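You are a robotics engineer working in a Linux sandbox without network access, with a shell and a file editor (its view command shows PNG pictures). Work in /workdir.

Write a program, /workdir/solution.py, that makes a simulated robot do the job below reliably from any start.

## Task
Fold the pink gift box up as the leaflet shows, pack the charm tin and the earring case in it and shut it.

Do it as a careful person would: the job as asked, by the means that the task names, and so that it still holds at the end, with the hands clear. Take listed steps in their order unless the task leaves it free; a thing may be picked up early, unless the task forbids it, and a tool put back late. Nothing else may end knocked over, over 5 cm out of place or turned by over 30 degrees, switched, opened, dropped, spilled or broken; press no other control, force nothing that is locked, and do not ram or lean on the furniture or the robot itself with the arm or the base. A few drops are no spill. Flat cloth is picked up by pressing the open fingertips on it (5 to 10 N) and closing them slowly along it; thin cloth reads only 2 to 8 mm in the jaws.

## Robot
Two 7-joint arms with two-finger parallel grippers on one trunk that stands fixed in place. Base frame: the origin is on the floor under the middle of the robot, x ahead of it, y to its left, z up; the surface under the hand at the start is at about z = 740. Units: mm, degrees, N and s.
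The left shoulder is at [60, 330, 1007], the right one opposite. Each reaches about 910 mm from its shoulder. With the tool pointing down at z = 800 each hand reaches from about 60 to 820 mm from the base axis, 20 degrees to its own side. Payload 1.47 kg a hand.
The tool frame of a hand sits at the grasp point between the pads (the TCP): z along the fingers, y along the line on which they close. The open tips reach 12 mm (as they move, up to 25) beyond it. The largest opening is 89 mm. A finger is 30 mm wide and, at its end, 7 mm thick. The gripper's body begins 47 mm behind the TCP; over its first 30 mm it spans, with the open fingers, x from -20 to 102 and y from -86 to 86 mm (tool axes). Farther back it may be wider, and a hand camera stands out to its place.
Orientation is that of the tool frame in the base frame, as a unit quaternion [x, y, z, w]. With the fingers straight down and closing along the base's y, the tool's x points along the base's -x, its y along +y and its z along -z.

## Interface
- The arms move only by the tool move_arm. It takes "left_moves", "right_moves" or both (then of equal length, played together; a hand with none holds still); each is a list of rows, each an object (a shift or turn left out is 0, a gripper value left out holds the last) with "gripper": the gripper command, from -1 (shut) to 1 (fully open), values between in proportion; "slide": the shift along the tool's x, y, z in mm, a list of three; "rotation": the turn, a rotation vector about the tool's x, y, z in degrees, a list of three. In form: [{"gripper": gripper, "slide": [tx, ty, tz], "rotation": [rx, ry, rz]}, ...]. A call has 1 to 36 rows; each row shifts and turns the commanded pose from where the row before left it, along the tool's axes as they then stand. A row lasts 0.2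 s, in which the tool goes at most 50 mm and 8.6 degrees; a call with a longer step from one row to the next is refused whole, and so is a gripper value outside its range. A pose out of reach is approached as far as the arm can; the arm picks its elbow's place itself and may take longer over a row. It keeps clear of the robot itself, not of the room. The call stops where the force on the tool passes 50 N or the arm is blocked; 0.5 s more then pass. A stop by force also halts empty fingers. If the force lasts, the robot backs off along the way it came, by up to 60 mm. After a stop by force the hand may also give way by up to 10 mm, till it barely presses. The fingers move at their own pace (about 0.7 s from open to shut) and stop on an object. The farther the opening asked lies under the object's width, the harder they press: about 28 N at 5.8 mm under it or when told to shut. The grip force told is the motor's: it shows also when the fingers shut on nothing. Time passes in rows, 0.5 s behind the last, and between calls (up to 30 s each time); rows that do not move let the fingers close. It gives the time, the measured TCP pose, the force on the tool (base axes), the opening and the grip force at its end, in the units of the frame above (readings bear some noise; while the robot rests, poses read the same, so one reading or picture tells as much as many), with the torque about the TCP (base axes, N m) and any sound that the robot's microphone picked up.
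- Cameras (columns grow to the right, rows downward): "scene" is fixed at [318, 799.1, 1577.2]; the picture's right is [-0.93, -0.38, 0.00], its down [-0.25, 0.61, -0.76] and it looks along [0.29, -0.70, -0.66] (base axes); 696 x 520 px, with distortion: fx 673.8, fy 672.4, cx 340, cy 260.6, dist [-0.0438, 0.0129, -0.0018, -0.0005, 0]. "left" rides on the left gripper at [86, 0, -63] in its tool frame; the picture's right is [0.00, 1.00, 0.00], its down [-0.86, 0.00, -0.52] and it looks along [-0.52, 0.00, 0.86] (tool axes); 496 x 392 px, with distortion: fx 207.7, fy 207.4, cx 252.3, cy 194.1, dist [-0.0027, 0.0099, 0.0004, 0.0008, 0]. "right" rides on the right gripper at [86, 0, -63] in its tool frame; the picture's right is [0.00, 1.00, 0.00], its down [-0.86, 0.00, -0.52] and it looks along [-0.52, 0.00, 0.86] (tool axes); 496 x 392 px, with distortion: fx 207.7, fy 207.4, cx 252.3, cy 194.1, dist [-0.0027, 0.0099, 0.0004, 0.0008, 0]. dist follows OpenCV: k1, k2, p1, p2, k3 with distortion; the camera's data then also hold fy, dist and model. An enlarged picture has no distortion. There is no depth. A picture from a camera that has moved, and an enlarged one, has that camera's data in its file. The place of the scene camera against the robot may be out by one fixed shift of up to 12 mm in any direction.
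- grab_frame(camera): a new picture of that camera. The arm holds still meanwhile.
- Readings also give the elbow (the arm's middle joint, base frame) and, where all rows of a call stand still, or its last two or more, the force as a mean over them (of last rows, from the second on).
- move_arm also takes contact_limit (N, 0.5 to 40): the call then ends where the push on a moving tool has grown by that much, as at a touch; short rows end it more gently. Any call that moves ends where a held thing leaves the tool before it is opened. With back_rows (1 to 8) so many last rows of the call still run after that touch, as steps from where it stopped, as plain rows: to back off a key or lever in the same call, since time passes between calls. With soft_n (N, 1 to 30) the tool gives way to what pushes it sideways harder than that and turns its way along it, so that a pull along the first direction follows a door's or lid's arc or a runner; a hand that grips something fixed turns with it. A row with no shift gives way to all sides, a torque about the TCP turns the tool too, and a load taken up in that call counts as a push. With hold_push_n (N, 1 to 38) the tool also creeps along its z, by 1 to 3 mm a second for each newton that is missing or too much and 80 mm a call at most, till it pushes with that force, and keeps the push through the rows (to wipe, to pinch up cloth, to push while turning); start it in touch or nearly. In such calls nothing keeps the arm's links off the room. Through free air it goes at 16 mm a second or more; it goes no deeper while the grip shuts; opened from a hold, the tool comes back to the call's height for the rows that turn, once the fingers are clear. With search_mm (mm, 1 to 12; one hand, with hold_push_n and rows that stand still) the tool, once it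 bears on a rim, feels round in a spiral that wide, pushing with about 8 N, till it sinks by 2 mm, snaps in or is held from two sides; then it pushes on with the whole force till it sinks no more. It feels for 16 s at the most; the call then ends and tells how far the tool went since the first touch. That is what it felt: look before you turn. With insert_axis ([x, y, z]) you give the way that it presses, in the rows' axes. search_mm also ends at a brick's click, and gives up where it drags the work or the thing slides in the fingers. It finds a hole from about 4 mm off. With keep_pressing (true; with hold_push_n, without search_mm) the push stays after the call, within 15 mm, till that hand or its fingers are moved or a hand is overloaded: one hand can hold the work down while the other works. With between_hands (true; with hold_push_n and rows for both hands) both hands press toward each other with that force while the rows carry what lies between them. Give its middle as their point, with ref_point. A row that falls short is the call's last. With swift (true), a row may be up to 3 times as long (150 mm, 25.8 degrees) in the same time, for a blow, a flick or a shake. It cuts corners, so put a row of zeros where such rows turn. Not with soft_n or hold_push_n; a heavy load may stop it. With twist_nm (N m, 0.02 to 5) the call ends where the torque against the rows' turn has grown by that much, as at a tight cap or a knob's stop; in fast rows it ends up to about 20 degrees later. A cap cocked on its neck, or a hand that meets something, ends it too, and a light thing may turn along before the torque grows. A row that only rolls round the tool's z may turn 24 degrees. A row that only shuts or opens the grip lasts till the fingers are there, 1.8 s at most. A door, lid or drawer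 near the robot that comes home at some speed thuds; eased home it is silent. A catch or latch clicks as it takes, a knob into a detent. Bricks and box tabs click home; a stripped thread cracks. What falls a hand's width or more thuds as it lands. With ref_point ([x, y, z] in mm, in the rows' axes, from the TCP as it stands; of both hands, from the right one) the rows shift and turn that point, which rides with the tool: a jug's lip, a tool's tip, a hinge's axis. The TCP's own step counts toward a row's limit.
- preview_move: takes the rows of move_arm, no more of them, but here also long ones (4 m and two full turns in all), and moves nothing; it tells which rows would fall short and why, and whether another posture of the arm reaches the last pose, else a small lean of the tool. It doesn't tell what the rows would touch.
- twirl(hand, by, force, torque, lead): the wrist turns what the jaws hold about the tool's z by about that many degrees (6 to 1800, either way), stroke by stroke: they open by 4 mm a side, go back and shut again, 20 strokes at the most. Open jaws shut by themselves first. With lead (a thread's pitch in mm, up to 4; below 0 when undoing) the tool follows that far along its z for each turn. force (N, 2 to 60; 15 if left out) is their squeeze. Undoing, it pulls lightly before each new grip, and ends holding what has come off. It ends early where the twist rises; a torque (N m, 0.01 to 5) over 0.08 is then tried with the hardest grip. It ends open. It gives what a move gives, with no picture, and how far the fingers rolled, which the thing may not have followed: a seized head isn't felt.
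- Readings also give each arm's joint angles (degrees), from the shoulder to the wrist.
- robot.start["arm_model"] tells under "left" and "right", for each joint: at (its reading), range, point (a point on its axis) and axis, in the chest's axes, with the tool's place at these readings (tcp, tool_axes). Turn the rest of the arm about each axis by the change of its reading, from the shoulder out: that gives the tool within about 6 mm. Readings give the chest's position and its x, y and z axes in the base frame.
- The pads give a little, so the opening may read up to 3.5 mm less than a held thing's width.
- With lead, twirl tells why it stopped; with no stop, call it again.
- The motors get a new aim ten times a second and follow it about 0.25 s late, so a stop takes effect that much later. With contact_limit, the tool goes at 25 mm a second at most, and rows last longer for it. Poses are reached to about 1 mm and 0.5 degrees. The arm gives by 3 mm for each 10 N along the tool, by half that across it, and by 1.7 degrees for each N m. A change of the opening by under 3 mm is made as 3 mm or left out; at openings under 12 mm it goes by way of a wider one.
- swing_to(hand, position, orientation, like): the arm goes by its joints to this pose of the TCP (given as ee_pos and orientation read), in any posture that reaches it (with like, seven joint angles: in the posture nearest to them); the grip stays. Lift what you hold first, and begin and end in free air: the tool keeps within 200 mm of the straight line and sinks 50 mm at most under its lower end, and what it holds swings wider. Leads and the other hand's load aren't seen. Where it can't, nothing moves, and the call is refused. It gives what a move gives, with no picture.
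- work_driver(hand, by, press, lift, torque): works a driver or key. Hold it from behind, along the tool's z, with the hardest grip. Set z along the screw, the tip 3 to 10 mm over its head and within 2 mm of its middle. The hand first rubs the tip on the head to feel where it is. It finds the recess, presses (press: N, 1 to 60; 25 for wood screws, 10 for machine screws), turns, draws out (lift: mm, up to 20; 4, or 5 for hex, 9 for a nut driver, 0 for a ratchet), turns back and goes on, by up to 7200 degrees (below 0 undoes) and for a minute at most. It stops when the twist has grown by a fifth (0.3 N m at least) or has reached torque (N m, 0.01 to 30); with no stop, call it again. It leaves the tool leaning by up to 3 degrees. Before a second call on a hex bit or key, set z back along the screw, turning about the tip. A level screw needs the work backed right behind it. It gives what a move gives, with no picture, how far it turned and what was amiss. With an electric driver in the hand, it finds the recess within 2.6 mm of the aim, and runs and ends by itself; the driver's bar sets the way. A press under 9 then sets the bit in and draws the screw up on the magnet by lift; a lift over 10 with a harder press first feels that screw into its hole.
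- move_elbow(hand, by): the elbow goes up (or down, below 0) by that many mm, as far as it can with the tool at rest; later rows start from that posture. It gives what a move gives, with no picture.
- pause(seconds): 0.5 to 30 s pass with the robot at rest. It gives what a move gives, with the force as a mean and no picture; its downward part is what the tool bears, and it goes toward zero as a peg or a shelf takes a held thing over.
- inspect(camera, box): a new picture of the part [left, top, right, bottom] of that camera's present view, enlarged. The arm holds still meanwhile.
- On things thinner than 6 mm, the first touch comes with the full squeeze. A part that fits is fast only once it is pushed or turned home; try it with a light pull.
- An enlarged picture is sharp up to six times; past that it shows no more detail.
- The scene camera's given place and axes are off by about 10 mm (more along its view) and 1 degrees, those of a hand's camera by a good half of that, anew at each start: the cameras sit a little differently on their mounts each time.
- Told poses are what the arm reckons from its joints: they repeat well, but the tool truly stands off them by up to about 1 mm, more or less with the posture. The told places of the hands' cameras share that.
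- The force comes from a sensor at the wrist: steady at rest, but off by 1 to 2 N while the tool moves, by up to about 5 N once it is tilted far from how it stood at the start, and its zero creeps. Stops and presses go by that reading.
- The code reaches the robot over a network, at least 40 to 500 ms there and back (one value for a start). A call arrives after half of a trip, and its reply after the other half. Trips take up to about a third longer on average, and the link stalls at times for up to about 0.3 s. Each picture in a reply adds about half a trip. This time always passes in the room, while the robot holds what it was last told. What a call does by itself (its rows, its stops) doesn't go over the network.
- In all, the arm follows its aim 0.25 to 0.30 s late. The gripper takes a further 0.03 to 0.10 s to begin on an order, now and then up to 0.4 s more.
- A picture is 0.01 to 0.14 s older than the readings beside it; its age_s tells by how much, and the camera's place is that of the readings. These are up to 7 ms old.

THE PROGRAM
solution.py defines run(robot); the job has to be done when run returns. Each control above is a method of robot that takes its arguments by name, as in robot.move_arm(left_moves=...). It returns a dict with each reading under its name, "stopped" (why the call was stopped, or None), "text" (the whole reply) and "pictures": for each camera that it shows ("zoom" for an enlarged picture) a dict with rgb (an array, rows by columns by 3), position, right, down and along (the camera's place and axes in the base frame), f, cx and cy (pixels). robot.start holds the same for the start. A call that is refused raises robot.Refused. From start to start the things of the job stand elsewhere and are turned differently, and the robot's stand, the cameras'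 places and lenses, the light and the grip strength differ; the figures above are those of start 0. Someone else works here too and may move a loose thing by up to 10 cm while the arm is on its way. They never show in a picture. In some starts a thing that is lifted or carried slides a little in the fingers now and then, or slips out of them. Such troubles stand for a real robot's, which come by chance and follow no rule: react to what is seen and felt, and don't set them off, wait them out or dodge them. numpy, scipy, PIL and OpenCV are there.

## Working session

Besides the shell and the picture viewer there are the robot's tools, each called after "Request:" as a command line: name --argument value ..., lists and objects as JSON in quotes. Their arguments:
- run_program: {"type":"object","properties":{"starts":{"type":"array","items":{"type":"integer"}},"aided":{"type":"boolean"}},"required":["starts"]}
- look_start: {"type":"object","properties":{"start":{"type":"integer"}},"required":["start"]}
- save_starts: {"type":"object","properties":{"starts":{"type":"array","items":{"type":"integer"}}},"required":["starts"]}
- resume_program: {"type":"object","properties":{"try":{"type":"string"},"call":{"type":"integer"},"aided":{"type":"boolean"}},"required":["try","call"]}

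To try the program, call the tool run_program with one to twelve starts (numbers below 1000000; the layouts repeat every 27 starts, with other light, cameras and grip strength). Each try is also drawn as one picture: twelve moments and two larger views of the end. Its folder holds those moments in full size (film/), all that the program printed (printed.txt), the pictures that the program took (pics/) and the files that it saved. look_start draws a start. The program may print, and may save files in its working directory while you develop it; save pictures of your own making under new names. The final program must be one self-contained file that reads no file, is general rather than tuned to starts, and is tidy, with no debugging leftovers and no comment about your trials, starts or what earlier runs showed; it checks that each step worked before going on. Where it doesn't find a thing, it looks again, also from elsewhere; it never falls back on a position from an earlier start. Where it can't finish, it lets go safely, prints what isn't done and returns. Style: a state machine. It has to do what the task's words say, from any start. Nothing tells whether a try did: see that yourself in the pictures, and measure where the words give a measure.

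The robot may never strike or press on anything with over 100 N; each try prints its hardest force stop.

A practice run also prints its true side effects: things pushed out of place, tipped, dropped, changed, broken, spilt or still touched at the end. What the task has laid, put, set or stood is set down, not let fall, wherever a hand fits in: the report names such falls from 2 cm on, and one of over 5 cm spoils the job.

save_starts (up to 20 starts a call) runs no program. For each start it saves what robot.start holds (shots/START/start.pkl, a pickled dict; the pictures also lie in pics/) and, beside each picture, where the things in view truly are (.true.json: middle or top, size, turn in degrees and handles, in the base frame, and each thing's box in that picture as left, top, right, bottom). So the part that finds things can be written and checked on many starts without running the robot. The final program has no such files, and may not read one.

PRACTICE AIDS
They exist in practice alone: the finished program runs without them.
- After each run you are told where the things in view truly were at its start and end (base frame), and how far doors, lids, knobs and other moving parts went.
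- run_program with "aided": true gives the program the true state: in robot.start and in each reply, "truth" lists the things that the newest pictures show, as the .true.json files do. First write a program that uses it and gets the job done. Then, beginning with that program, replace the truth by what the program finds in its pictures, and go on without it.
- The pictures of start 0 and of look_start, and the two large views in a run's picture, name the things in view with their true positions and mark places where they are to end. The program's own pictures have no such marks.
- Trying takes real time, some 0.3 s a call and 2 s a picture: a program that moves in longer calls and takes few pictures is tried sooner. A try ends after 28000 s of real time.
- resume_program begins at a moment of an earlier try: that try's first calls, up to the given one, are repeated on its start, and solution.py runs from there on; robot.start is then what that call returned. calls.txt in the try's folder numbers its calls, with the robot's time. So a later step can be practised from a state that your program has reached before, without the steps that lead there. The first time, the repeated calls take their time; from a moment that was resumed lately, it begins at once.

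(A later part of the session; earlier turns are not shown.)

```bash
cd /workdir; cat src/c_box.py src/d_vision.py
```

```text
# ----------------------------------------------------------------------------------- the box

CARD = 2.7
HALF_WIDTH, HALF_DEPTH, WALL = 81.45, 66.5, 51.15
EAR_HINGE, WALL_TOP, INNER_WALL, LID, FLAP = 63.15, 6.75, 49.6, 122.95, 43.5
WING_HINGE, WING_MIDDLE, WING = 77.05, 194.0, 43.0
SIDE = {RIGHT: 1, LEFT: -1}
Panel = namedtuple('Panel', 'parent hinge outward outline')


def _panels():
    """The panels of the flat blank, each after the one that it is hinged to."""
    def both_halves(*corners):
        return np.array(corners + tuple((-x, y) for x, y in corners[::-1]), float)

    front, back = -HALF_DEPTH - WALL, HALF_DEPTH + WALL
    inner, flap = front - WALL_TOP, back + LID
    panels = {
        'base': Panel(None, X, X, both_halves((HALF_WIDTH, -HALF_DEPTH), (HALF_WIDTH, HALF_DEPTH))),
        'front wall': Panel('base', -Y * HALF_DEPTH, -Y, both_halves((82.8, front - 1), (82.8, -HALF_DEPTH))),
        'wall top': Panel('front wall', Y * front, -Y, both_halves((79, inner), (79, front))),
        'inner wall': Panel('wall top', Y * inner, -Y, both_halves(
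            (27, -174), (29, -177), (61, -177), (63, -174), (75.5, -174), (79, inner))),
        'back wall': Panel('base', Y * HALF_DEPTH, Y, both_halves((HALF_WIDTH, HALF_DEPTH), (HALF_WIDTH, back))),
        'lid': Panel('back wall', Y * back, Y, both_halves((78.2, back), (78.2, flap + 1))),
        'flap': Panel('lid', Y * flap, Y, both_halves((72.5, flap), (61, flap + FLAP)))}
    side = np.array([(HALF_WIDTH, -64), (132.7, -64), (132.7, 64), (HALF_WIDTH, 64)])
    ears = {end: np.array([(84.7, EAR_HINGE), (131, EAR_HINGE), (131, tip - 19.5), (121, tip), (84.7, tip)]) * (1, y)
            for end, y, tip in (('front', -1, 123.5), ('back', 1, 121.8))}
    wing = np.array([(WING_HINGE, 123.5), (85, 125.5), (94, 131), (103.5, 141.5), (109.5, 151), (120.2, 171.3),
                     (120.2, 217.5), (WING_HINGE, 234.5)])
    for name, x in SIDE.items():
        panels[name + ' side'] = Panel('base', X * x * HALF_WIDTH, X * x, side * (x, 1))
        panels[name + ' wing'] = Panel('lid', X * x * WING_HINGE, X * x, wing * (x, 1))
        for end, y in (('front', -1), ('back', 1)):
            panels[f'{name} {end} ear'] = Panel(name + ' side', Y * y * EAR_HINGE, Y * y, ears[end] * (x, 1))
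    return panels


PANELS = _panels()


class Box:
    """Where the box stands and how far each of its panels is folded."""

    def __init__(self, x, y, yaw, folds=None):
        self.x, self.y, self.yaw = x, y, yaw
        self.folds = dict(folds or dict.fromkeys(PANELS, 0.0))
        self.origin, self.axes = np.array([x, y, TABLE]), turn_z(yaw)

    def moved(self, dx=0, dy=0, turn=0):
        return Box(self.x + dx, self.y + dy, wrap(self.yaw + turn), self.folds)

    def folded(self, folds):
        return Box(self.x, self.y, self.yaw, {**self.folds, **folds})

    def place(self, points):
        return self.origin + np.asarray(points, float) @ self.axes.T

    def local(self, points):
        return (np.asarray(points, float) - self.origin) @ self.axes

    def pose(self, tip, axes, opening=SHUT):
        """The tool's pose with its fingertips at `tip`; both are given in the box frame."""
        axes = self.axes @ axes
        return Pose(self.place(tip) - axes[:, 2] * finger_reach(opening), axes, opening)

    def frames(self):
        """For each panel, the turn and shift that take points of the flat blank to their places."""
        frames = {None: (self.axes, self.origin)}
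        for name, panel in PANELS.items():
            turn, shift = frames[panel.parent]
            own = turn_about((panel.outward[1], -panel.outward[0], 0), self.folds[name])
            hinge = panel.hinge + Z * CARD / 2
            frames[name] = turn @ own, shift + turn @ (hinge - own @ hinge)
        del frames[None]
        return frames

    def faces(self, eye):
        """For each panel, the corners of the face that is turned toward `eye`, flat and in place."""
        faces = {}
        for name, (turn, shift) in self.frames().items():
            outline = PANELS[name].outline
            inner_face = (eye - shift) @ turn[:, 2] > CARD / 2
            flat = np.column_stack([outline, np.full(len(outline), CARD * inner_face)])
            faces[name] = flat, flat @ turn.T + shift
        return faces


# ------------------------------------------------------------------------------------ vision

MAP_CORNER, MAP_SIZE, MAP_STEP = np.array([0.0, -760.0]), (380, 290), 4.0
FAR_LIMIT = 1010.0
PINK = 0.09


class View:
    """A picture in colours relative to the table's, with the camera that took it."""

    def __init__(self, camera, picture, mount=np.zeros(6)):
        self.camera, self.picture = camera, picture
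        self.remount(mount)
        rgb = picture['rgb'].astype(np.float32)
        self.shape = rgb.shape[:2]
        xs, ys = np.meshgrid(np.arange(420, 800, 6.0), np.arange(-480, 450, 6.0))
        seen = self.sample(rgb, self.project(np.stack([xs, ys, xs * 0 + TABLE], -1))).reshape(-1, 3)
        seen = seen[seen[:, 1] > 0]
        low, high = np.percentile(seen[:, 1], [75, 95]) if len(seen) else (0, 0)
        white = np.median(seen[(seen[:, 1] >= low) & (seen[:, 1] <= high)], axis=0) if len(seen) else 255
        self.colour = rgb / np.float32(white)
        red, green, blue = np.moveaxis(self.colour, -1, 0)
        self.pink = red - green
        self.lit = (self.colour.max(axis=-1) > 0.3).astype(np.float32)
        is_pink = (self.pink > PINK * np.maximum(red, 0.6) * 1.5) & (blue < red) & (blue > 0.75 * green)
        self.evidence = np.where(is_pink, 1, -self.lit).astype(np.float32)

    def remount(self, mount):
        """Correct the told camera by a turn (degrees) and a shift in its own axes."""
        told = np.column_stack([self.picture[axis] for axis in ('right', 'down', 'along')])
        self.axes = told @ Rotation.from_rotvec(np.radians(mount[:3])).as_matrix()
        self.eye = self.picture['position'] + told @ mount[3:]

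    def project(self, points):
        """Pixels of points in the base frame; those far out of view land outside the picture."""
        local = (points - self.eye) @ self.axes
        x, y = (np.clip(local[..., i] / np.maximum(local[..., 2], 1), -1.9, 1.9) for i in (0, 1))
        k1, k2, p1, p2, k3 = self.picture.get('dist', (0,) * 5)
        r2 = x * x + y * y
        gain = np.maximum(1 + r2 * (k1 + r2 * (k2 + r2 * k3)), 0.8)
        u = x * gain + 2 * p1 * x * y + p2 * (r2 + 2 * x * x)
        v = y * gain + 2 * p2 * x * y + p1 * (r2 + 2 * y * y)
        f = self.picture['f']
        return np.stack([self.picture['cx'] + f * u, self.picture['cy'] + self.picture.get('fy', f) * v], -1)

    def rays(self, pixels):
        f = self.picture['f']
        lens = np.array([[f, 0, self.picture['cx']], [0, self.picture.get('fy', f), self.picture['cy']], [0, 0, 1]])
        ideal = cv2.undistortPoints(pixels.astype(float), lens, np.array(self.picture.get('dist', (0.0,) * 5)))
        return cv2.convertPointsToHomogeneous(ideal)[:, 0] @ self.axes.T

    @staticmethod
    def sample(image, pixels):
        return cv2.remap(image, pixels.astype(np.float32), None, cv2.INTER_LINEAR)

    def silhouette(self, polygons):
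        mask = np.zeros(self.shape, np.uint8)
        for corners in polygons:
            cv2.fillPoly(mask, [np.round(self.project(corners) * 16).astype(np.int32)], 1, shift=4)
        return mask

    def agreement(self, box):
        """Pink pixels less other pixels within the box's silhouette."""
        mask = self.silhouette(placed for _, placed in box.faces(self.eye).values())
        return self.evidence[mask > 0].sum()


def map_points(height):
    """The points of a grid over the table; rows run along x and columns along y."""
    columns, rows = np.meshgrid(np.arange(MAP_SIZE[0]), np.arange(MAP_SIZE[1]))
    return np.stack([MAP_CORNER[0] + rows * MAP_STEP, MAP_CORNER[1] + columns * MAP_STEP,
                     np.full(rows.shape, TABLE + height)], -1)


def locate(views, box, turns):
    """Shift the box, and turn it by one of `turns`, to where it covers the most pink."""
    grid = map_points(CARD)
    seen = np.clip(sum(view.sample(view.evidence, view.project(grid)) for view in views), -1, 1)
    seen[grid[..., 0] > FAR_LIMIT] = 0
    half, eye, best = 76, views[0].eye, (-np.inf, box)
    seen = np.pad(seen, half)
    for turn in turns:
        shadow = np.zeros((2 * half + 1,) * 2, np.float32)
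        for _, placed in box.moved(turn=turn).faces(eye).values():
            cast = eye + (placed - eye) * ((TABLE + CARD - eye[2]) / (placed[:, 2:] - eye[2]))
            cells = (cast - box.origin)[:, 1::-1] / MAP_STEP + half
            cv2.fillPoly(shadow, [np.round(cells * 16).astype(np.int32)], 1, shift=4)
        _, score, _, (column, row) = cv2.minMaxLoc(cv2.matchTemplate(seen, shadow, cv2.TM_CCORR))
        if score / shadow.sum() > best[0]:
            x, y, _ = grid[row, column]
            best = score / shadow.sum(), box.moved(x - box.x, y - box.y, turn)
    return best[1]


Edges = namedtuple('Edges', 'panel flat pixel normal found')


def find_edges(view, box, reach):
    """Points on the box's silhouette, and where pink ends within `reach` pixels of each."""
    faces = box.faces(view.eye)
    panel, flat, pixel, normal = [], [], [], []
    for index, (corners, placed) in enumerate(faces.values()):
        outline = view.project(placed)
        sense = np.sign(cv2.contourArea(outline.astype(np.float32), oriented=True))
        for i in range(len(corners)):
            along = outline[i] - outline[i - 1]
            count = int((np.linalg.norm(along) - 3) / 4)
            for part in (np.arange(count) + 1) / (count + 1):
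                panel.append(index)
                flat.append(corners[i - 1] + (corners[i] - corners[i - 1]) * part)
                pixel.append(placed[i - 1] + (placed[i] - placed[i - 1]) * part)
                normal.append(sense * unit([along[1], -along[0]]))
    panel, flat, normal = np.array(panel, int), np.reshape(flat, (-1, 3)), np.reshape(normal, (-1, 2))
    pixel = view.project(np.reshape(pixel, (-1, 3)))
    if not len(pixel):
        return Edges(panel, flat, pixel, normal, panel > 0)

    def across(image, offsets, start=pixel):
        return view.sample(image, start[:, None] + normal[:, None] * np.reshape(offsets, (1, -1, 1)))

    covered = view.silhouette(placed for _, placed in faces.values())
    free = ~across(covered, [2.5, 4, 6]).any(axis=1) & across(covered, [-1.5, -3]).all(axis=1)
    steps = np.arange(-reach, reach + 0.1, 0.5)
    inside, outside = across(view.pink, steps - 2), across(view.pink, steps + 2)
    drop = np.where((outside < 0.45 * inside) & (across(view.lit, steps + 4) > 0.9), inside - outside, 0)
    best = (drop * (1 - 0.3 * np.abs(steps) / reach)).argmax(axis=1)
    edge = pixel + normal * steps[best][:, None]
    near = np.arange(-2.75, 2.8, 0.5)
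    for _ in range(2):
        slope = np.maximum(across(view.pink, near - 0.5, edge) - across(view.pink, near + 0.5, edge), 0) ** 2
        edge = edge + normal * (slope @ near / (slope.sum(axis=1) + 1e-9))[:, None]
    found = drop.max(axis=1) > PINK
    keep = free & (found | (across(view.lit, [-3, 4]).min(axis=1) > 0.9))
    return Edges(panel[keep], flat[keep], edge[keep], normal[keep], found[keep])


def edge_errors(view, frames, edges):
    turns, shifts = (np.array(part)[edges.panel] for part in zip(*frames.values()))
    placed = np.einsum('nij,nj->ni', turns.reshape(-1, 3, 3), edges.flat) + shifts.reshape(-1, 3)
    return ((view.project(placed) - edges.pixel) * edges.normal).sum(axis=1)


def fit(views, box, free=(), mounts=None, reaches=(10, 5, 3, 2)):
    """Fit the box's place, the folds named in `free` and any camera `mounts` to the edges seen.

    Gives the box and the share of its visible silhouette that lies on an edge."""
    cameras = sorted({view.camera for view in views}) if mounts is not None else []
    spread = np.array([30.0] * 3 + [8.0] * len(free) + [0.7, 0.7, 0.7, 5, 5, 10] * len(cameras))
    values = np.concatenate([np.zeros(3 + len(free))] + [mounts[camera] for camera in cameras])

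    def apply(values):
        for camera, mount in zip(cameras, values[3 + len(free):].reshape(-1, 6)):
            mounts[camera] = mount.copy()
        for view in views if cameras else ():
            view.remount(mounts[view.camera])
        return box.moved(*values[:3]).folded({n: box.folds[n] + v for n, v in zip(free, values[3:])})

    def errors(values):
        frames = apply(values).frames()
        return np.concatenate([edge_errors(view, frames, seen) for view, seen in zip(views, edges)])

    for reach in reaches:
        edges = [find_edges(view, apply(values), reach) for view in views]
        found = np.concatenate([seen.found for seen in edges])
        for _ in range(3):
            error = errors(values)
            slope = np.array([errors(values + nudge) - error for nudge in np.eye(len(values)) * 0.01]).T / 0.01
            weighted = slope.T * found / (1 + (error / (0.25 * reach)) ** 2) ** 2
            values = values - np.linalg.solve(weighted @ slope + np.diag(spread ** -2),
                                              weighted @ error + values / spread ** 2)
    on_edge = found & (np.abs(errors(values)) < 1.2)
    return apply(values), on_edge.sum() / max(len(on_edge), 40)


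def read_fold(view, box, name):
    """The angle of a fold that suits the picture; where several do, that nearest the one expected."""
    angles = np.arange(0, 121, 5.0)
    scores = [view.agreement(box.folded({name: angle})) for angle in angles]
    return angles[np.argmax(scores - 1.5 * np.abs(angles - box.folds[name]))]


def table_edge(views):
    """The x of the table's near edge, where its even colour first changes toward the robot."""
    xs, ys = np.meshgrid(np.arange(500, 240, -2.0), np.arange(-400, 400, 4.0), indexing='ij')
    changes = []
    for view in views:
        pixels = view.project(np.stack([xs, ys, xs * 0 + TABLE], -1))
        colour = view.sample(view.colour, pixels)
        plain = (view.sample(view.evidence, pixels) < -0.99) & (np.ptp(colour, axis=-1) < 0.25)
        change = np.abs(np.log((colour[4:] + 0.02) / (colour[:-4] + 0.02))).max(axis=-1)
        changes.append(np.ma.masked_array(change, ~(plain[4:] & plain[:-4])))
    changes = np.ma.concatenate(changes, axis=1)
    change = np.ma.median(changes, axis=1).filled(0) * (changes.count(axis=1) > 25)
    first = np.argmax(change > max(0.4 * change.max(), 0.04))
    if change[first] <= 0.04:
        raise Trouble("the table's edge is not to be seen")
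    return xs[first + np.argmax(change[first:first + 5]) + 2, 0]


def purple(red, green, blue):
    return (blue - green > 0.17 * blue + 0.03) & (red > green) & (blue > red)


def gold(red, green, blue):
    return (green - blue > 0.25 * green + 0.02) & (red > green)


def teal(red, green, blue):
    return (green - red > 0.25 * green + 0.02) & (blue > red)


ITEM_HEIGHT = 17.0
Item = namedtuple('Item', 'name length width faces')  # faces: a colour, and how far down the sides it goes
TIN = Item('charm tin', 50, 50, ((purple, 7), (gold, 10)))
CASE = Item('earring case', 70, 46, ((teal, 15),))
Sighting = namedtuple('Sighting', 'p heading misfit')


def find_item(view, item, floor=0):
    """The middle of the item's foot and the heading of its length, or None if it is not in view."""
    colours = np.moveaxis(cv2.resize(view.colour, None, fx=2, fy=2), -1, 0)
    top, best = TABLE + floor + ITEM_HEIGHT, None
    for has_colour, depth in item.faces:
        mask = cv2.morphologyEx(has_colour(*colours).astype(np.uint8), cv2.MORPH_CLOSE, np.ones((5, 5)))
        for contour in cv2.findContours(mask, cv2.RETR_EXTERNAL, cv2.CHAIN_APPROX_SIMPLE)[0]:
            rays = view.rays(contour / 2 - 0.25)
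            if cv2.contourArea(contour) < 240 or rays[:, 2].max() > -0.2:
                continue
            hull = cv2.convexHull(np.float32(view.eye + rays * (top - view.eye[2]) / rays[:, 2:])[:, :2].copy())
            parallax = (view.eye[:2] - hull.mean(axis=0)) * depth / (view.eye[2] - top + depth)
            area, face = cv2.intersectConvexConvex(hull, np.float32(hull - parallax))
            if area <= 0:
                continue
            (x, y), size, heading = cv2.minAreaRect(face)
            misfit = abs(max(size) - item.length) + abs(min(size) - item.width)
            if 250 < x < 850 and abs(y) < 620 and misfit < (best.misfit if best else 25):
                best = Sighting(np.array([x, y, TABLE + floor]), heading + 90 * (size[1] > size[0]), misfit)
    return best
```

```bash
cd /workdir; cat src/e_bench.py src/f_fold.py
```

```text
# ------------------------------------------------------------------------- looking and holding

CAMERA_IN_TOOL = np.array([86.0, 0.0, -63.0])
EASY_REACH = 620.0
TIP_HALF_WIDTH, TIP_THICKNESS, TIP_ROUNDING = 16.0, 6.25, 4.0
OVER_WALLS, OVER_LID = 90.0, 235.0
REST = {hand: Pose(np.array([430.0, 0.0, 1040.0]) + OUTWARD[hand] * 380, downward(X), SHUT) for hand in HANDS}


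def camera_pose(hand, eye, camera=X, lean=18):
    """The pose that has the hand's camera at `eye`; the hand leans back as far as its reach needs."""
    back = unit(level(SHOULDER[hand] - eye))
    for more in range(0, 30, 3):
        axes = downward(camera, -X * lean + back * more)
        pose = Pose(eye - axes @ CAMERA_IN_TOOL, axes, SHUT)
        if wrist_distance(hand, pose) < EASY_REACH:
            break
    return pose


def on_surface(point, axes):
    """The pose of shut fingers whose lowest corner touches a level surface at `point`."""
    up = np.abs(axes[2])
    sag = up @ [TIP_HALF_WIDTH - TIP_ROUNDING, TIP_THICKNESS, -TIP_ROUNDING] + TIP_ROUNDING
    return Pose(point + Z * sag - axes[:, 2] * finger_reach(SHUT), axes, SHUT)


class Bench:
    """What is known of the things on the table, and the ways to look at them and hold them."""

    def __init__(self, robot):
        self.robot = robot
        self.arms = Arms(robot)
        self.mounts = {camera: np.zeros(6) for camera in HANDS + ('scene',)}
        self.box = None
        self.held = None
        self.headroom = OVER_WALLS

    def view(self, camera):
        return View(camera, self.robot.grab_frame(camera=camera)['pictures'][camera], self.mounts[camera])

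    def go(self, hand, pose):
        """Go over everything that stands on the table, and then down to the pose."""
        if self.held and self.held[0] == hand:
            self.held = None
        if np.linalg.norm(self.arms.aim[hand].p - pose.p) > 1 or not np.allclose(self.arms.aim[hand].axes, pose.axes):
            self.arms.travel(hand, pose, self.headroom, down=True)

    def beside(self, hand, y=30):
        """The pose from which a hand sees the box without being in the other's way."""
        return camera_pose(hand, self.box.place((0, y, 300)) + X * 50 + OUTWARD[hand] * 125)

    def loose_folds(self):
        return [name for name, angle in self.box.folds.items() if abs(angle) > 3]

    def look(self, hand, y=30, read=()):
        """Find the box anew from beside it, and with it the folds named in `read`."""
        self.go(hand, self.beside(hand, y))
        view = self.view(hand)
        for search in (False, True):
            box = locate([view], self.box, np.arange(-45, 46, 5)) if search else self.box
            box, share = fit([view], box)
            for name in read:
                box = box.folded({name: read_fold(view, box, name)})
            box, share = fit([view], box, list({*self.loose_folds(), *read}))
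            if share > 0.7:
                self.box = box
                return view
        raise Trouble('the box is not to be seen as it should be')

    def press(self, poses, force):
        """Come down on the poses, one for each hand, and press there with `force`."""
        arms = self.arms
        for hand, pose in poses.items():
            self.go(hand, pose._replace(p=pose.p + Z * 65))
        if not arms.move_both({hand: [Pose(pose.p + Z * 5)] + STILL * 2 for hand, pose in poses.items()}, touch=6):
            raise Trouble('a hand met something on its way down')
        unloaded = {hand: arms.force(hand)[2] for hand in poses}
        aims, missing = {hand: pose.p for hand, pose in poses.items()}, dict.fromkeys(poses, force * 0.65)
        for _ in range(5):
            for hand in poses:
                # A pressed arm gives away from its shoulder, which would drag the card along.
                inward = unit(level(SHOULDER[hand] - aims[hand]))
                aims[hand] = aims[hand] + (0.3 * inward - 0.7 * Z) * missing[hand]
            arms.move_both({hand: [Pose(aim)] + STILL * 2 for hand, aim in aims.items()}, step=3)
            missing = {hand: force - arms.force(hand)[2] + unloaded[hand] for hand in poses}
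            if max(missing.values()) < 0.12 * force:
                return
        raise Trouble('nothing bears the hand where the card should be')

    def hold(self, hand, point, camera, lean, force=25, y=30):
        """Hold the box down at a point with one hand and look at it with the other."""
        if self.held != (hand, point):
            self.go(OTHER[hand], self.beside(OTHER[hand], y))
            self.press({hand: on_surface(self.box.place(point), self.box.axes @ downward(camera, lean))}, force)
            self.held = hand, point
            self.look(OTHER[hand], y)

    def hold_flat(self, hand, y=0):
        """Hold the middle strip of the blank from the hand's own side."""
        side = SIDE[hand]
        self.hold(hand, (side * 35, y, CARD), X * side, (side * 15, 0), y=max(y - 40, 30))


# ----------------------------------------------------------------------------------- folding

FRONT, BACK = -1, 1


def outer_face(folds, lengths):
    """The end of a chain of panels hinged to the base, on its outer face, and that face's normal.

    Like all sections here it is given as (distance from the base's middle, height)."""
    point, heading = np.array([HALF_DEPTH, CARD / 2]), 0
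    for fold, length in zip(folds, lengths):
        heading += fold
        point = point + length * cos_sin(heading)
    normal = cos_sin(heading - 90)
    return point + normal * CARD / 2, normal


def finger_axes(lean):
    """In a section, for a hand that leans outward: the way to the inner finger's back, and up it."""
    return np.array([cos_sin(180 - lean), cos_sin(90 - lean)])


def pad_under(point, lean, up):
    """Where the inner pad's tip is when `point` lies on that finger's back, `up` from its tip."""
    return point - (13.3, up) @ finger_axes(lean)


def pad_against(point, normal, lean):
    """Where the inner pad's tip is when that finger's foremost corner pushes on a face."""
    corners = np.array([(0, 0), (TIP_THICKNESS, 0), (13.3, 8.5)]) @ finger_axes(lean)
    height = corners @ normal
    weights = np.exp((height.min() - height) / 1.5)
    touch = weights @ corners / weights.sum()
    return point - touch - normal * (height.min() - touch @ normal)


class Folder(Bench):
    """The hand movements that fold the card. It springs back by half, so each fold is overbent."""

    def lift_edge(self, hand, hinge, outward, length):
        """Press a fingertip against the edge of a panel that lies flat and raise it by friction."""
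        arms, box = self.arms, self.box
        along = np.cross(outward, Z)
        axes = downward(along * np.sign((box.axes @ along)[0]))

        def at(angle, radius, height):
            c, s = cos_sin(angle)
            return box.pose(hinge + outward * (radius * c + TIP_THICKNESS) + Z * (radius * s + height), axes)

        self.go(hand, at(0, length + 5, 30))
        arms.move(hand, [at(0, length + 5, 6)] + STILL * 2, step=12)
        unloaded = arms.force(hand)
        for height in np.arange(-1.5, -7, -1.5):
            arms.move(hand, [at(0, length + 5, height)] + STILL * 2, step=4)
            if (arms.force(hand) - unloaded)[2] > 1:
                break
        for _ in range(3):
            arc = [at(angle, length - 7, height + 1) for angle in range(5, 56, 5)]
            arms.move(hand, [at(0, radius, height) for radius in (length + 5, length, length - 7)] + arc + STILL * 2,
                      step=8)
            raised = (arms.force(hand) - unloaded) @ box.axes @ outward > 2.5
            arms.move(hand, [at(55, length + 12, 0)])
            if raised:
                return
            arms.move(hand, [at(20, length + 14, 0), at(0, length + 10, 4)])
        raise Trouble("a panel's edge would not lift")

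    def sweep(self, hand, hinge, outward, length, top, back):
        """Push a raised panel over to `top` degrees with the fingers' narrow side and ease it back."""
        def at(angle, gap=0):
            c, s = cos_sin(angle)
            if angle <= 90:
                reach, height = length * c + CARD / 2 * s + 3 + gap, length * s - CARD / 2 * c - 8
            else:
                reach, height = (length - 8) * c + (CARD / 2 + 3) * s, (length - 8) * s - (CARD / 2 + 3) * c
            tip = hinge + outward * (reach + TIP_HALF_WIDTH - TIP_ROUNDING) + Z * (max(height + CARD / 2, 6) - 4)
            return self.box.pose(tip, downward(outward))

        start = at(15, 8)
        self.arms.move(hand, [start._replace(p=start.p + Z * 40), start]
                       + [at(angle) for angle in np.linspace(15, top, int((top - 15) / 7) + 1)] + STILL)
        self.arms.move(hand, [at(angle) for angle in np.linspace(top, back, 6)] + [at(back, 8)])

    def sweep_ear(self, hand, end, top):
        """Push an ear round its upright hinge to `top` degrees, ease it back, and leave it."""
        side = SIDE[hand]

        def at(angle, gap=0, radius=42):
            c, s = cos_sin(angle)
            along, normal = np.array([-side * s, end * c, 0]), np.array([side * c, end * s, 0])
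            corner = np.array([side * TIP_HALF_WIDTH * np.clip(4 * c, -1, 1), end * 10 * np.clip(4 * s, 0, 1), 0])
            hinge = np.array([side * (HALF_WIDTH + 2), end * EAR_HINGE, 14])
            return self.box.pose(hinge + along * radius + normal * (CARD / 2 + gap) + corner, downward(X * side))

        self.go(hand, at(0, 42))
        self.arms.move(hand, [at(0, 28), at(0, 14)] + [at(angle) for angle in np.linspace(0, top, 20)] + STILL)
        self.arms.move(hand, [at(angle) for angle in np.linspace(top, 125, 5)])

    def stand_sides(self):
        """Push both sides upright at once; folding the ears leaves them leaning outward."""
        def at(hand, x):
            return self.box.pose((SIDE[hand] * x, 0, 28), downward(X * SIDE[hand]))

        for hand in HANDS:
            self.go(hand, at(hand, 145))
        upright = HALF_WIDTH + CARD / 2 + TIP_HALF_WIDTH
        self.arms.move_both({hand: [at(hand, upright)] + STILL + [at(hand, 135)] for hand in HANDS}, step=15)

    def astride(self, end, x, pad, lean, opening=SHUT):
        """The pose of a hand that leans over the front or back wall, its inner pad's tip at `pad`."""
        if opening is None:  # the outer finger stays on the wall
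            opening = (HALF_DEPTH + 1.5 - pad[0]) / cos_sin(lean)[0]
        reach, height = pad - finger_axes(lean)[0] * opening / 2
        return self.box.pose((x, end * reach, height), downward(X, (0, end * lean)), opening)

    def on_inner_wall(self, folds, opening=SHUT, lean=25):
        pad = pad_against(*outer_face(folds, (WALL, WALL_TOP, 35)), lean)
        return self.astride(FRONT, 15, pad, lean, opening)

    def crease_front_wall(self):
        """Reach under the front end, which overhangs the table, and push it up and ease it back."""
        def under(angle, up, gap=(0, 0)):
            edge, _ = outer_face((angle, angle / 12, angle / 12), (WALL, WALL_TOP, INNER_WALL))
            return self.astride(FRONT, 15, pad_under(edge, 25, up) + gap, 25)

        self.go(RIGHT, under(0, 27, (25, 40)))
        if not self.arms.move(RIGHT, [under(0, 33, (25, 0)), under(0, 33)], touch=8):
            raise Trouble('the front end does not overhang the table')
        self.arms.move(RIGHT, [under(angle, 27 - angle / 11) for angle in range(0, 56, 5)]
                       + [self.on_inner_wall((angle, 5, 5)) for angle in range(60, 91, 5)] + STILL)
        self.arms.move(RIGHT, [self.on_inner_wall((angle, 0, 0)) for angle in range(80, 29, -10)])

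    def bear_on_back_ears(self):
        """Press the back ears down with the open left hand: that holds the box with its sides upright."""
        def at(height, opening):
            return self.box.pose((0, EAR_HINGE, height), downward(Y, (0, 12)), opening)

        self.go(LEFT, at(OVER_WALLS, WIDE))
        steps = (59, WIDE), (56, 80), (53, 72), (50, 64), (47, 58), (43, 58), (40, 58)
        self.arms.move(LEFT, [at(64, WIDE)] + [at(*step) for step in steps for _ in range(4)], step=10)

    def roll_inner_wall(self):
        """Stand the front wall up, roll its top over the ears, and pinch the inner wall against it."""
        arms = self.arms
        arms.move(RIGHT, [self.on_inner_wall((angle, 5, 5)) for angle in range(40, 91, 10)] + STILL * 3
                  + [self.on_inner_wall((90, angle, 8)) for angle in range(15, 56, 10)] + STILL * 3
                  + [self.on_inner_wall((90, 55, 8), opening) for opening in np.linspace(4, 52, 9)] + STILL * 3
                  + [self.on_inner_wall((90, angle, 10), 52) for angle in (60, 70, 80)] + STILL)
        arms.move(RIGHT, [self.on_inner_wall((90, 90, angle), None, 25 * max(0, 1 - angle / 70))
                          for angle in (10, 20, 30, 40, 50, 60, 68, 76, 83) for _ in range(3)])
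        arms.move(RIGHT, [self.astride(FRONT, 15, np.array([58.4, 18]), 0, 9.4)._replace(opening=7)] * 5)

    def press_tabs_home(self):
        """Press on the wall top with the left hand until both tabs have clicked into their slots."""
        arms, before = self.arms, self.arms.clicks
        axes = downward(-X, (-22, 0))
        arms.travel(LEFT, self.box.pose((-70, 50, 100), axes), 100)
        arms.move(LEFT, [self.box.pose((-50, -61, 90), axes), self.box.pose((-50, -61, 65), axes)] + STILL * 2)
        unloaded = arms.force(LEFT)[2]
        for _ in range(12):
            arms.shift(LEFT, -3 * Z)
            if arms.clicks - before >= 2 or arms.force(LEFT)[2] - unloaded > 36:
                break
        arms.move(LEFT, [self.box.pose((-50, -61, 100), axes)])
        return arms.clicks - before

    def hold_front_wall(self):
        c, s = cos_sin(25)
        self.hold(RIGHT, (0, -HALF_DEPTH - 6 * c, 48.4 - 6 * s), -Y, (0, -25), force=22, y=90)

    def carry_by_front_wall(self, goal):
        def at(box, height, opening):
            return box.pose((25, -63.2, height), downward(X), 9)._replace(opening=opening)

        self.go(RIGHT, at(self.box, 70, 35))
        if not self.arms.move(RIGHT, [at(self.box, 25, 35)], touch=6):
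            raise Trouble('the fingers missed the front wall')
        self.arms.grip(RIGHT, SHUT)
        if self.arms.width(RIGHT) < 5:
            raise Trouble('the fingers missed the front wall')
        self.arms.move(RIGHT, [at(goal, 26, SHUT)] + STILL, step=15, turn=5)
        self.box = goal
        self.arms.grip(RIGHT, 35)

    def lift_lid_by_flap(self):
        """Pinch the tuck flap and lift the lid by it, so that a finger can get under the lid."""
        def at(wall, lid, flap, opening=SHUT, reach=18):
            point, normal = outer_face((wall, lid, flap), (WALL, LID, reach))
            y, z = point - normal * CARD / 2
            return self.box.pose((0, y, z), downward(X, (0, 90 - wall - lid - flap)), opening)

        arms, flap = self.arms, self.box.folds['flap'] + 6
        self.go(LEFT, at(0, 0, flap, 40, 90))
        arms.move(LEFT, [at(0, 0, flap, 40), at(0, 0, flap, 20), at(0, 0, flap)] + STILL * 3, step=20)
        steps = (4, 2, 2), (10, 4, 4), (18, 6, 6), (28, 8, 8), (38, 8, 9), (50, 10, 10), (50, 10, 10), (38, 6, 9), (28, 4, 8)
        arms.move(LEFT, [at(wall, lid, flap - less) for wall, lid, less in steps] + [at(20, 2, flap - 7)] + STILL)
        arms.move(LEFT, [at(20, 2, flap - 7, 40)] * 3 + [at(20, 2, flap - 7, 40, 75)])

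    def on_lid(self, wall, lid, reach, opening=SHUT, lean=42, gap=0):
        point, normal = outer_face((wall, lid), (WALL, reach))
        return self.astride(BACK, 0, pad_against(point + normal * gap, normal, lean), lean, opening)

    def crease_back_wall(self):
        """Get a finger under the lid's end, push the back wall upright, and ease it back."""
        def under(wall, lid, up, gap=(0, 0)):
            edge, _ = outer_face((wall, lid), (WALL, LID))
            return self.astride(BACK, 0, pad_under(edge, 42, up) + gap, 42)

        arms = self.arms
        arms.move(LEFT, [Pose(arms.aim[LEFT].p + self.box.axes @ Y * 90), under(12, 0, 26, (50, 60)),
                         under(12, 0, 26, (25, 0)), under(12, 0, 26)])
        arms.move(LEFT, [under(*step) for step in ((16, 2, 26), (22, 4, 25), (30, 6, 24), (38, 7, 22))] + STILL
                  + [self.on_lid(wall, 10, 108) for wall in (44, 52, 60, 68, 76, 84, 90)] + STILL)
        arms.move(LEFT, [self.on_lid(wall, 0, 108) for wall in range(85, 39, -9)] + [self.on_lid(40, 0, 108, gap=25)])

    def narrow_side_against(self, point, normal):
        """The pose of the right hand, in front of the box, with its narrow side touching a face."""
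        inward, up = finger_axes(25) * (-1, 1)
        y, z = point + TIP_ROUNDING * (normal - up) - (TIP_HALF_WIDTH - TIP_ROUNDING) * inward
        return self.box.pose((0, y, z), downward(-Y, (0, -25)))

    def lower_lid(self):
        """Stand the back wall up with the left hand, and bend the lid down from astride that wall."""
        wall = self.box.folds['back wall']
        self.go(LEFT, self.on_lid(wall - 8, 0, 108, gap=25))
        self.arms.move(LEFT, [self.on_lid(angle, 8, 108) for angle in np.linspace(wall - 12, 90, 9)] + STILL
                       + [self.on_lid(90, *step) for step in ((17, 100), (22, 88), (28, 76), (36, 66), (45, 58))] + STILL)
        self.arms.move(LEFT, [self.on_lid(90, 45, 58, opening) for opening in np.linspace(4, 64, 10)] + STILL * 3
                       + [self.on_lid(90, 52, 58, 70), self.on_lid(90, 58, 58, 73), self.on_lid(90, 58, 58, None)]
                       + STILL * 2)

    def tuck_flap(self):
        """Bend the flap in behind the front wall with the right hand while the left shuts the lid."""
        def on_flap(lid, flap, reach, gap=0):
            point, normal = outer_face((90, lid, flap), (WALL, LID, reach))
            return self.narrow_side_against(point + normal * gap, normal)

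        def in_front(y, z):
            return self.narrow_side_against(np.array([y, z]), np.array([-1, 0]))

        def on_lid(lid, lean=42):
            return self.on_lid(90, lid, 58, None, lean)

        arms, self.held = self.arms, None
        arms.move(RIGHT, [in_front(-68, 56), in_front(-68, 64), in_front(-92, 70), in_front(-96, 105),
                          on_flap(57, 57, 30, 14)] + STILL, step=12)
        steps = (57, 57, 30), (60, 70, 30), (62, 85, 30), (64, 98, 28), (66, 110, 26)
        arms.move_both({LEFT: [on_lid(lid) for lid in (59, 62, 64, 66, 68)] + STILL,
                        RIGHT: [on_flap(*step) for step in steps] + STILL})
        arms.move_both({LEFT: [on_lid(72, 38), on_lid(77, 34)] + STILL,
                        RIGHT: [on_flap(70, 110, 22), on_flap(75, 107, 17)] + STILL})
        arms.move(RIGHT, [in_front(-70, 68), in_front(-85, 75)])
        arms.move(LEFT, [on_lid(*step) for step in ((82, 28), (88, 22), (93, 17)) for _ in range(4)])
        away = self.box.axes @ Y
        arms.move(LEFT, [Pose(arms.aim[LEFT].p + away * 4 + Z * 10), Pose(arms.aim[LEFT].p + away * 6 + Z * 60)])
```

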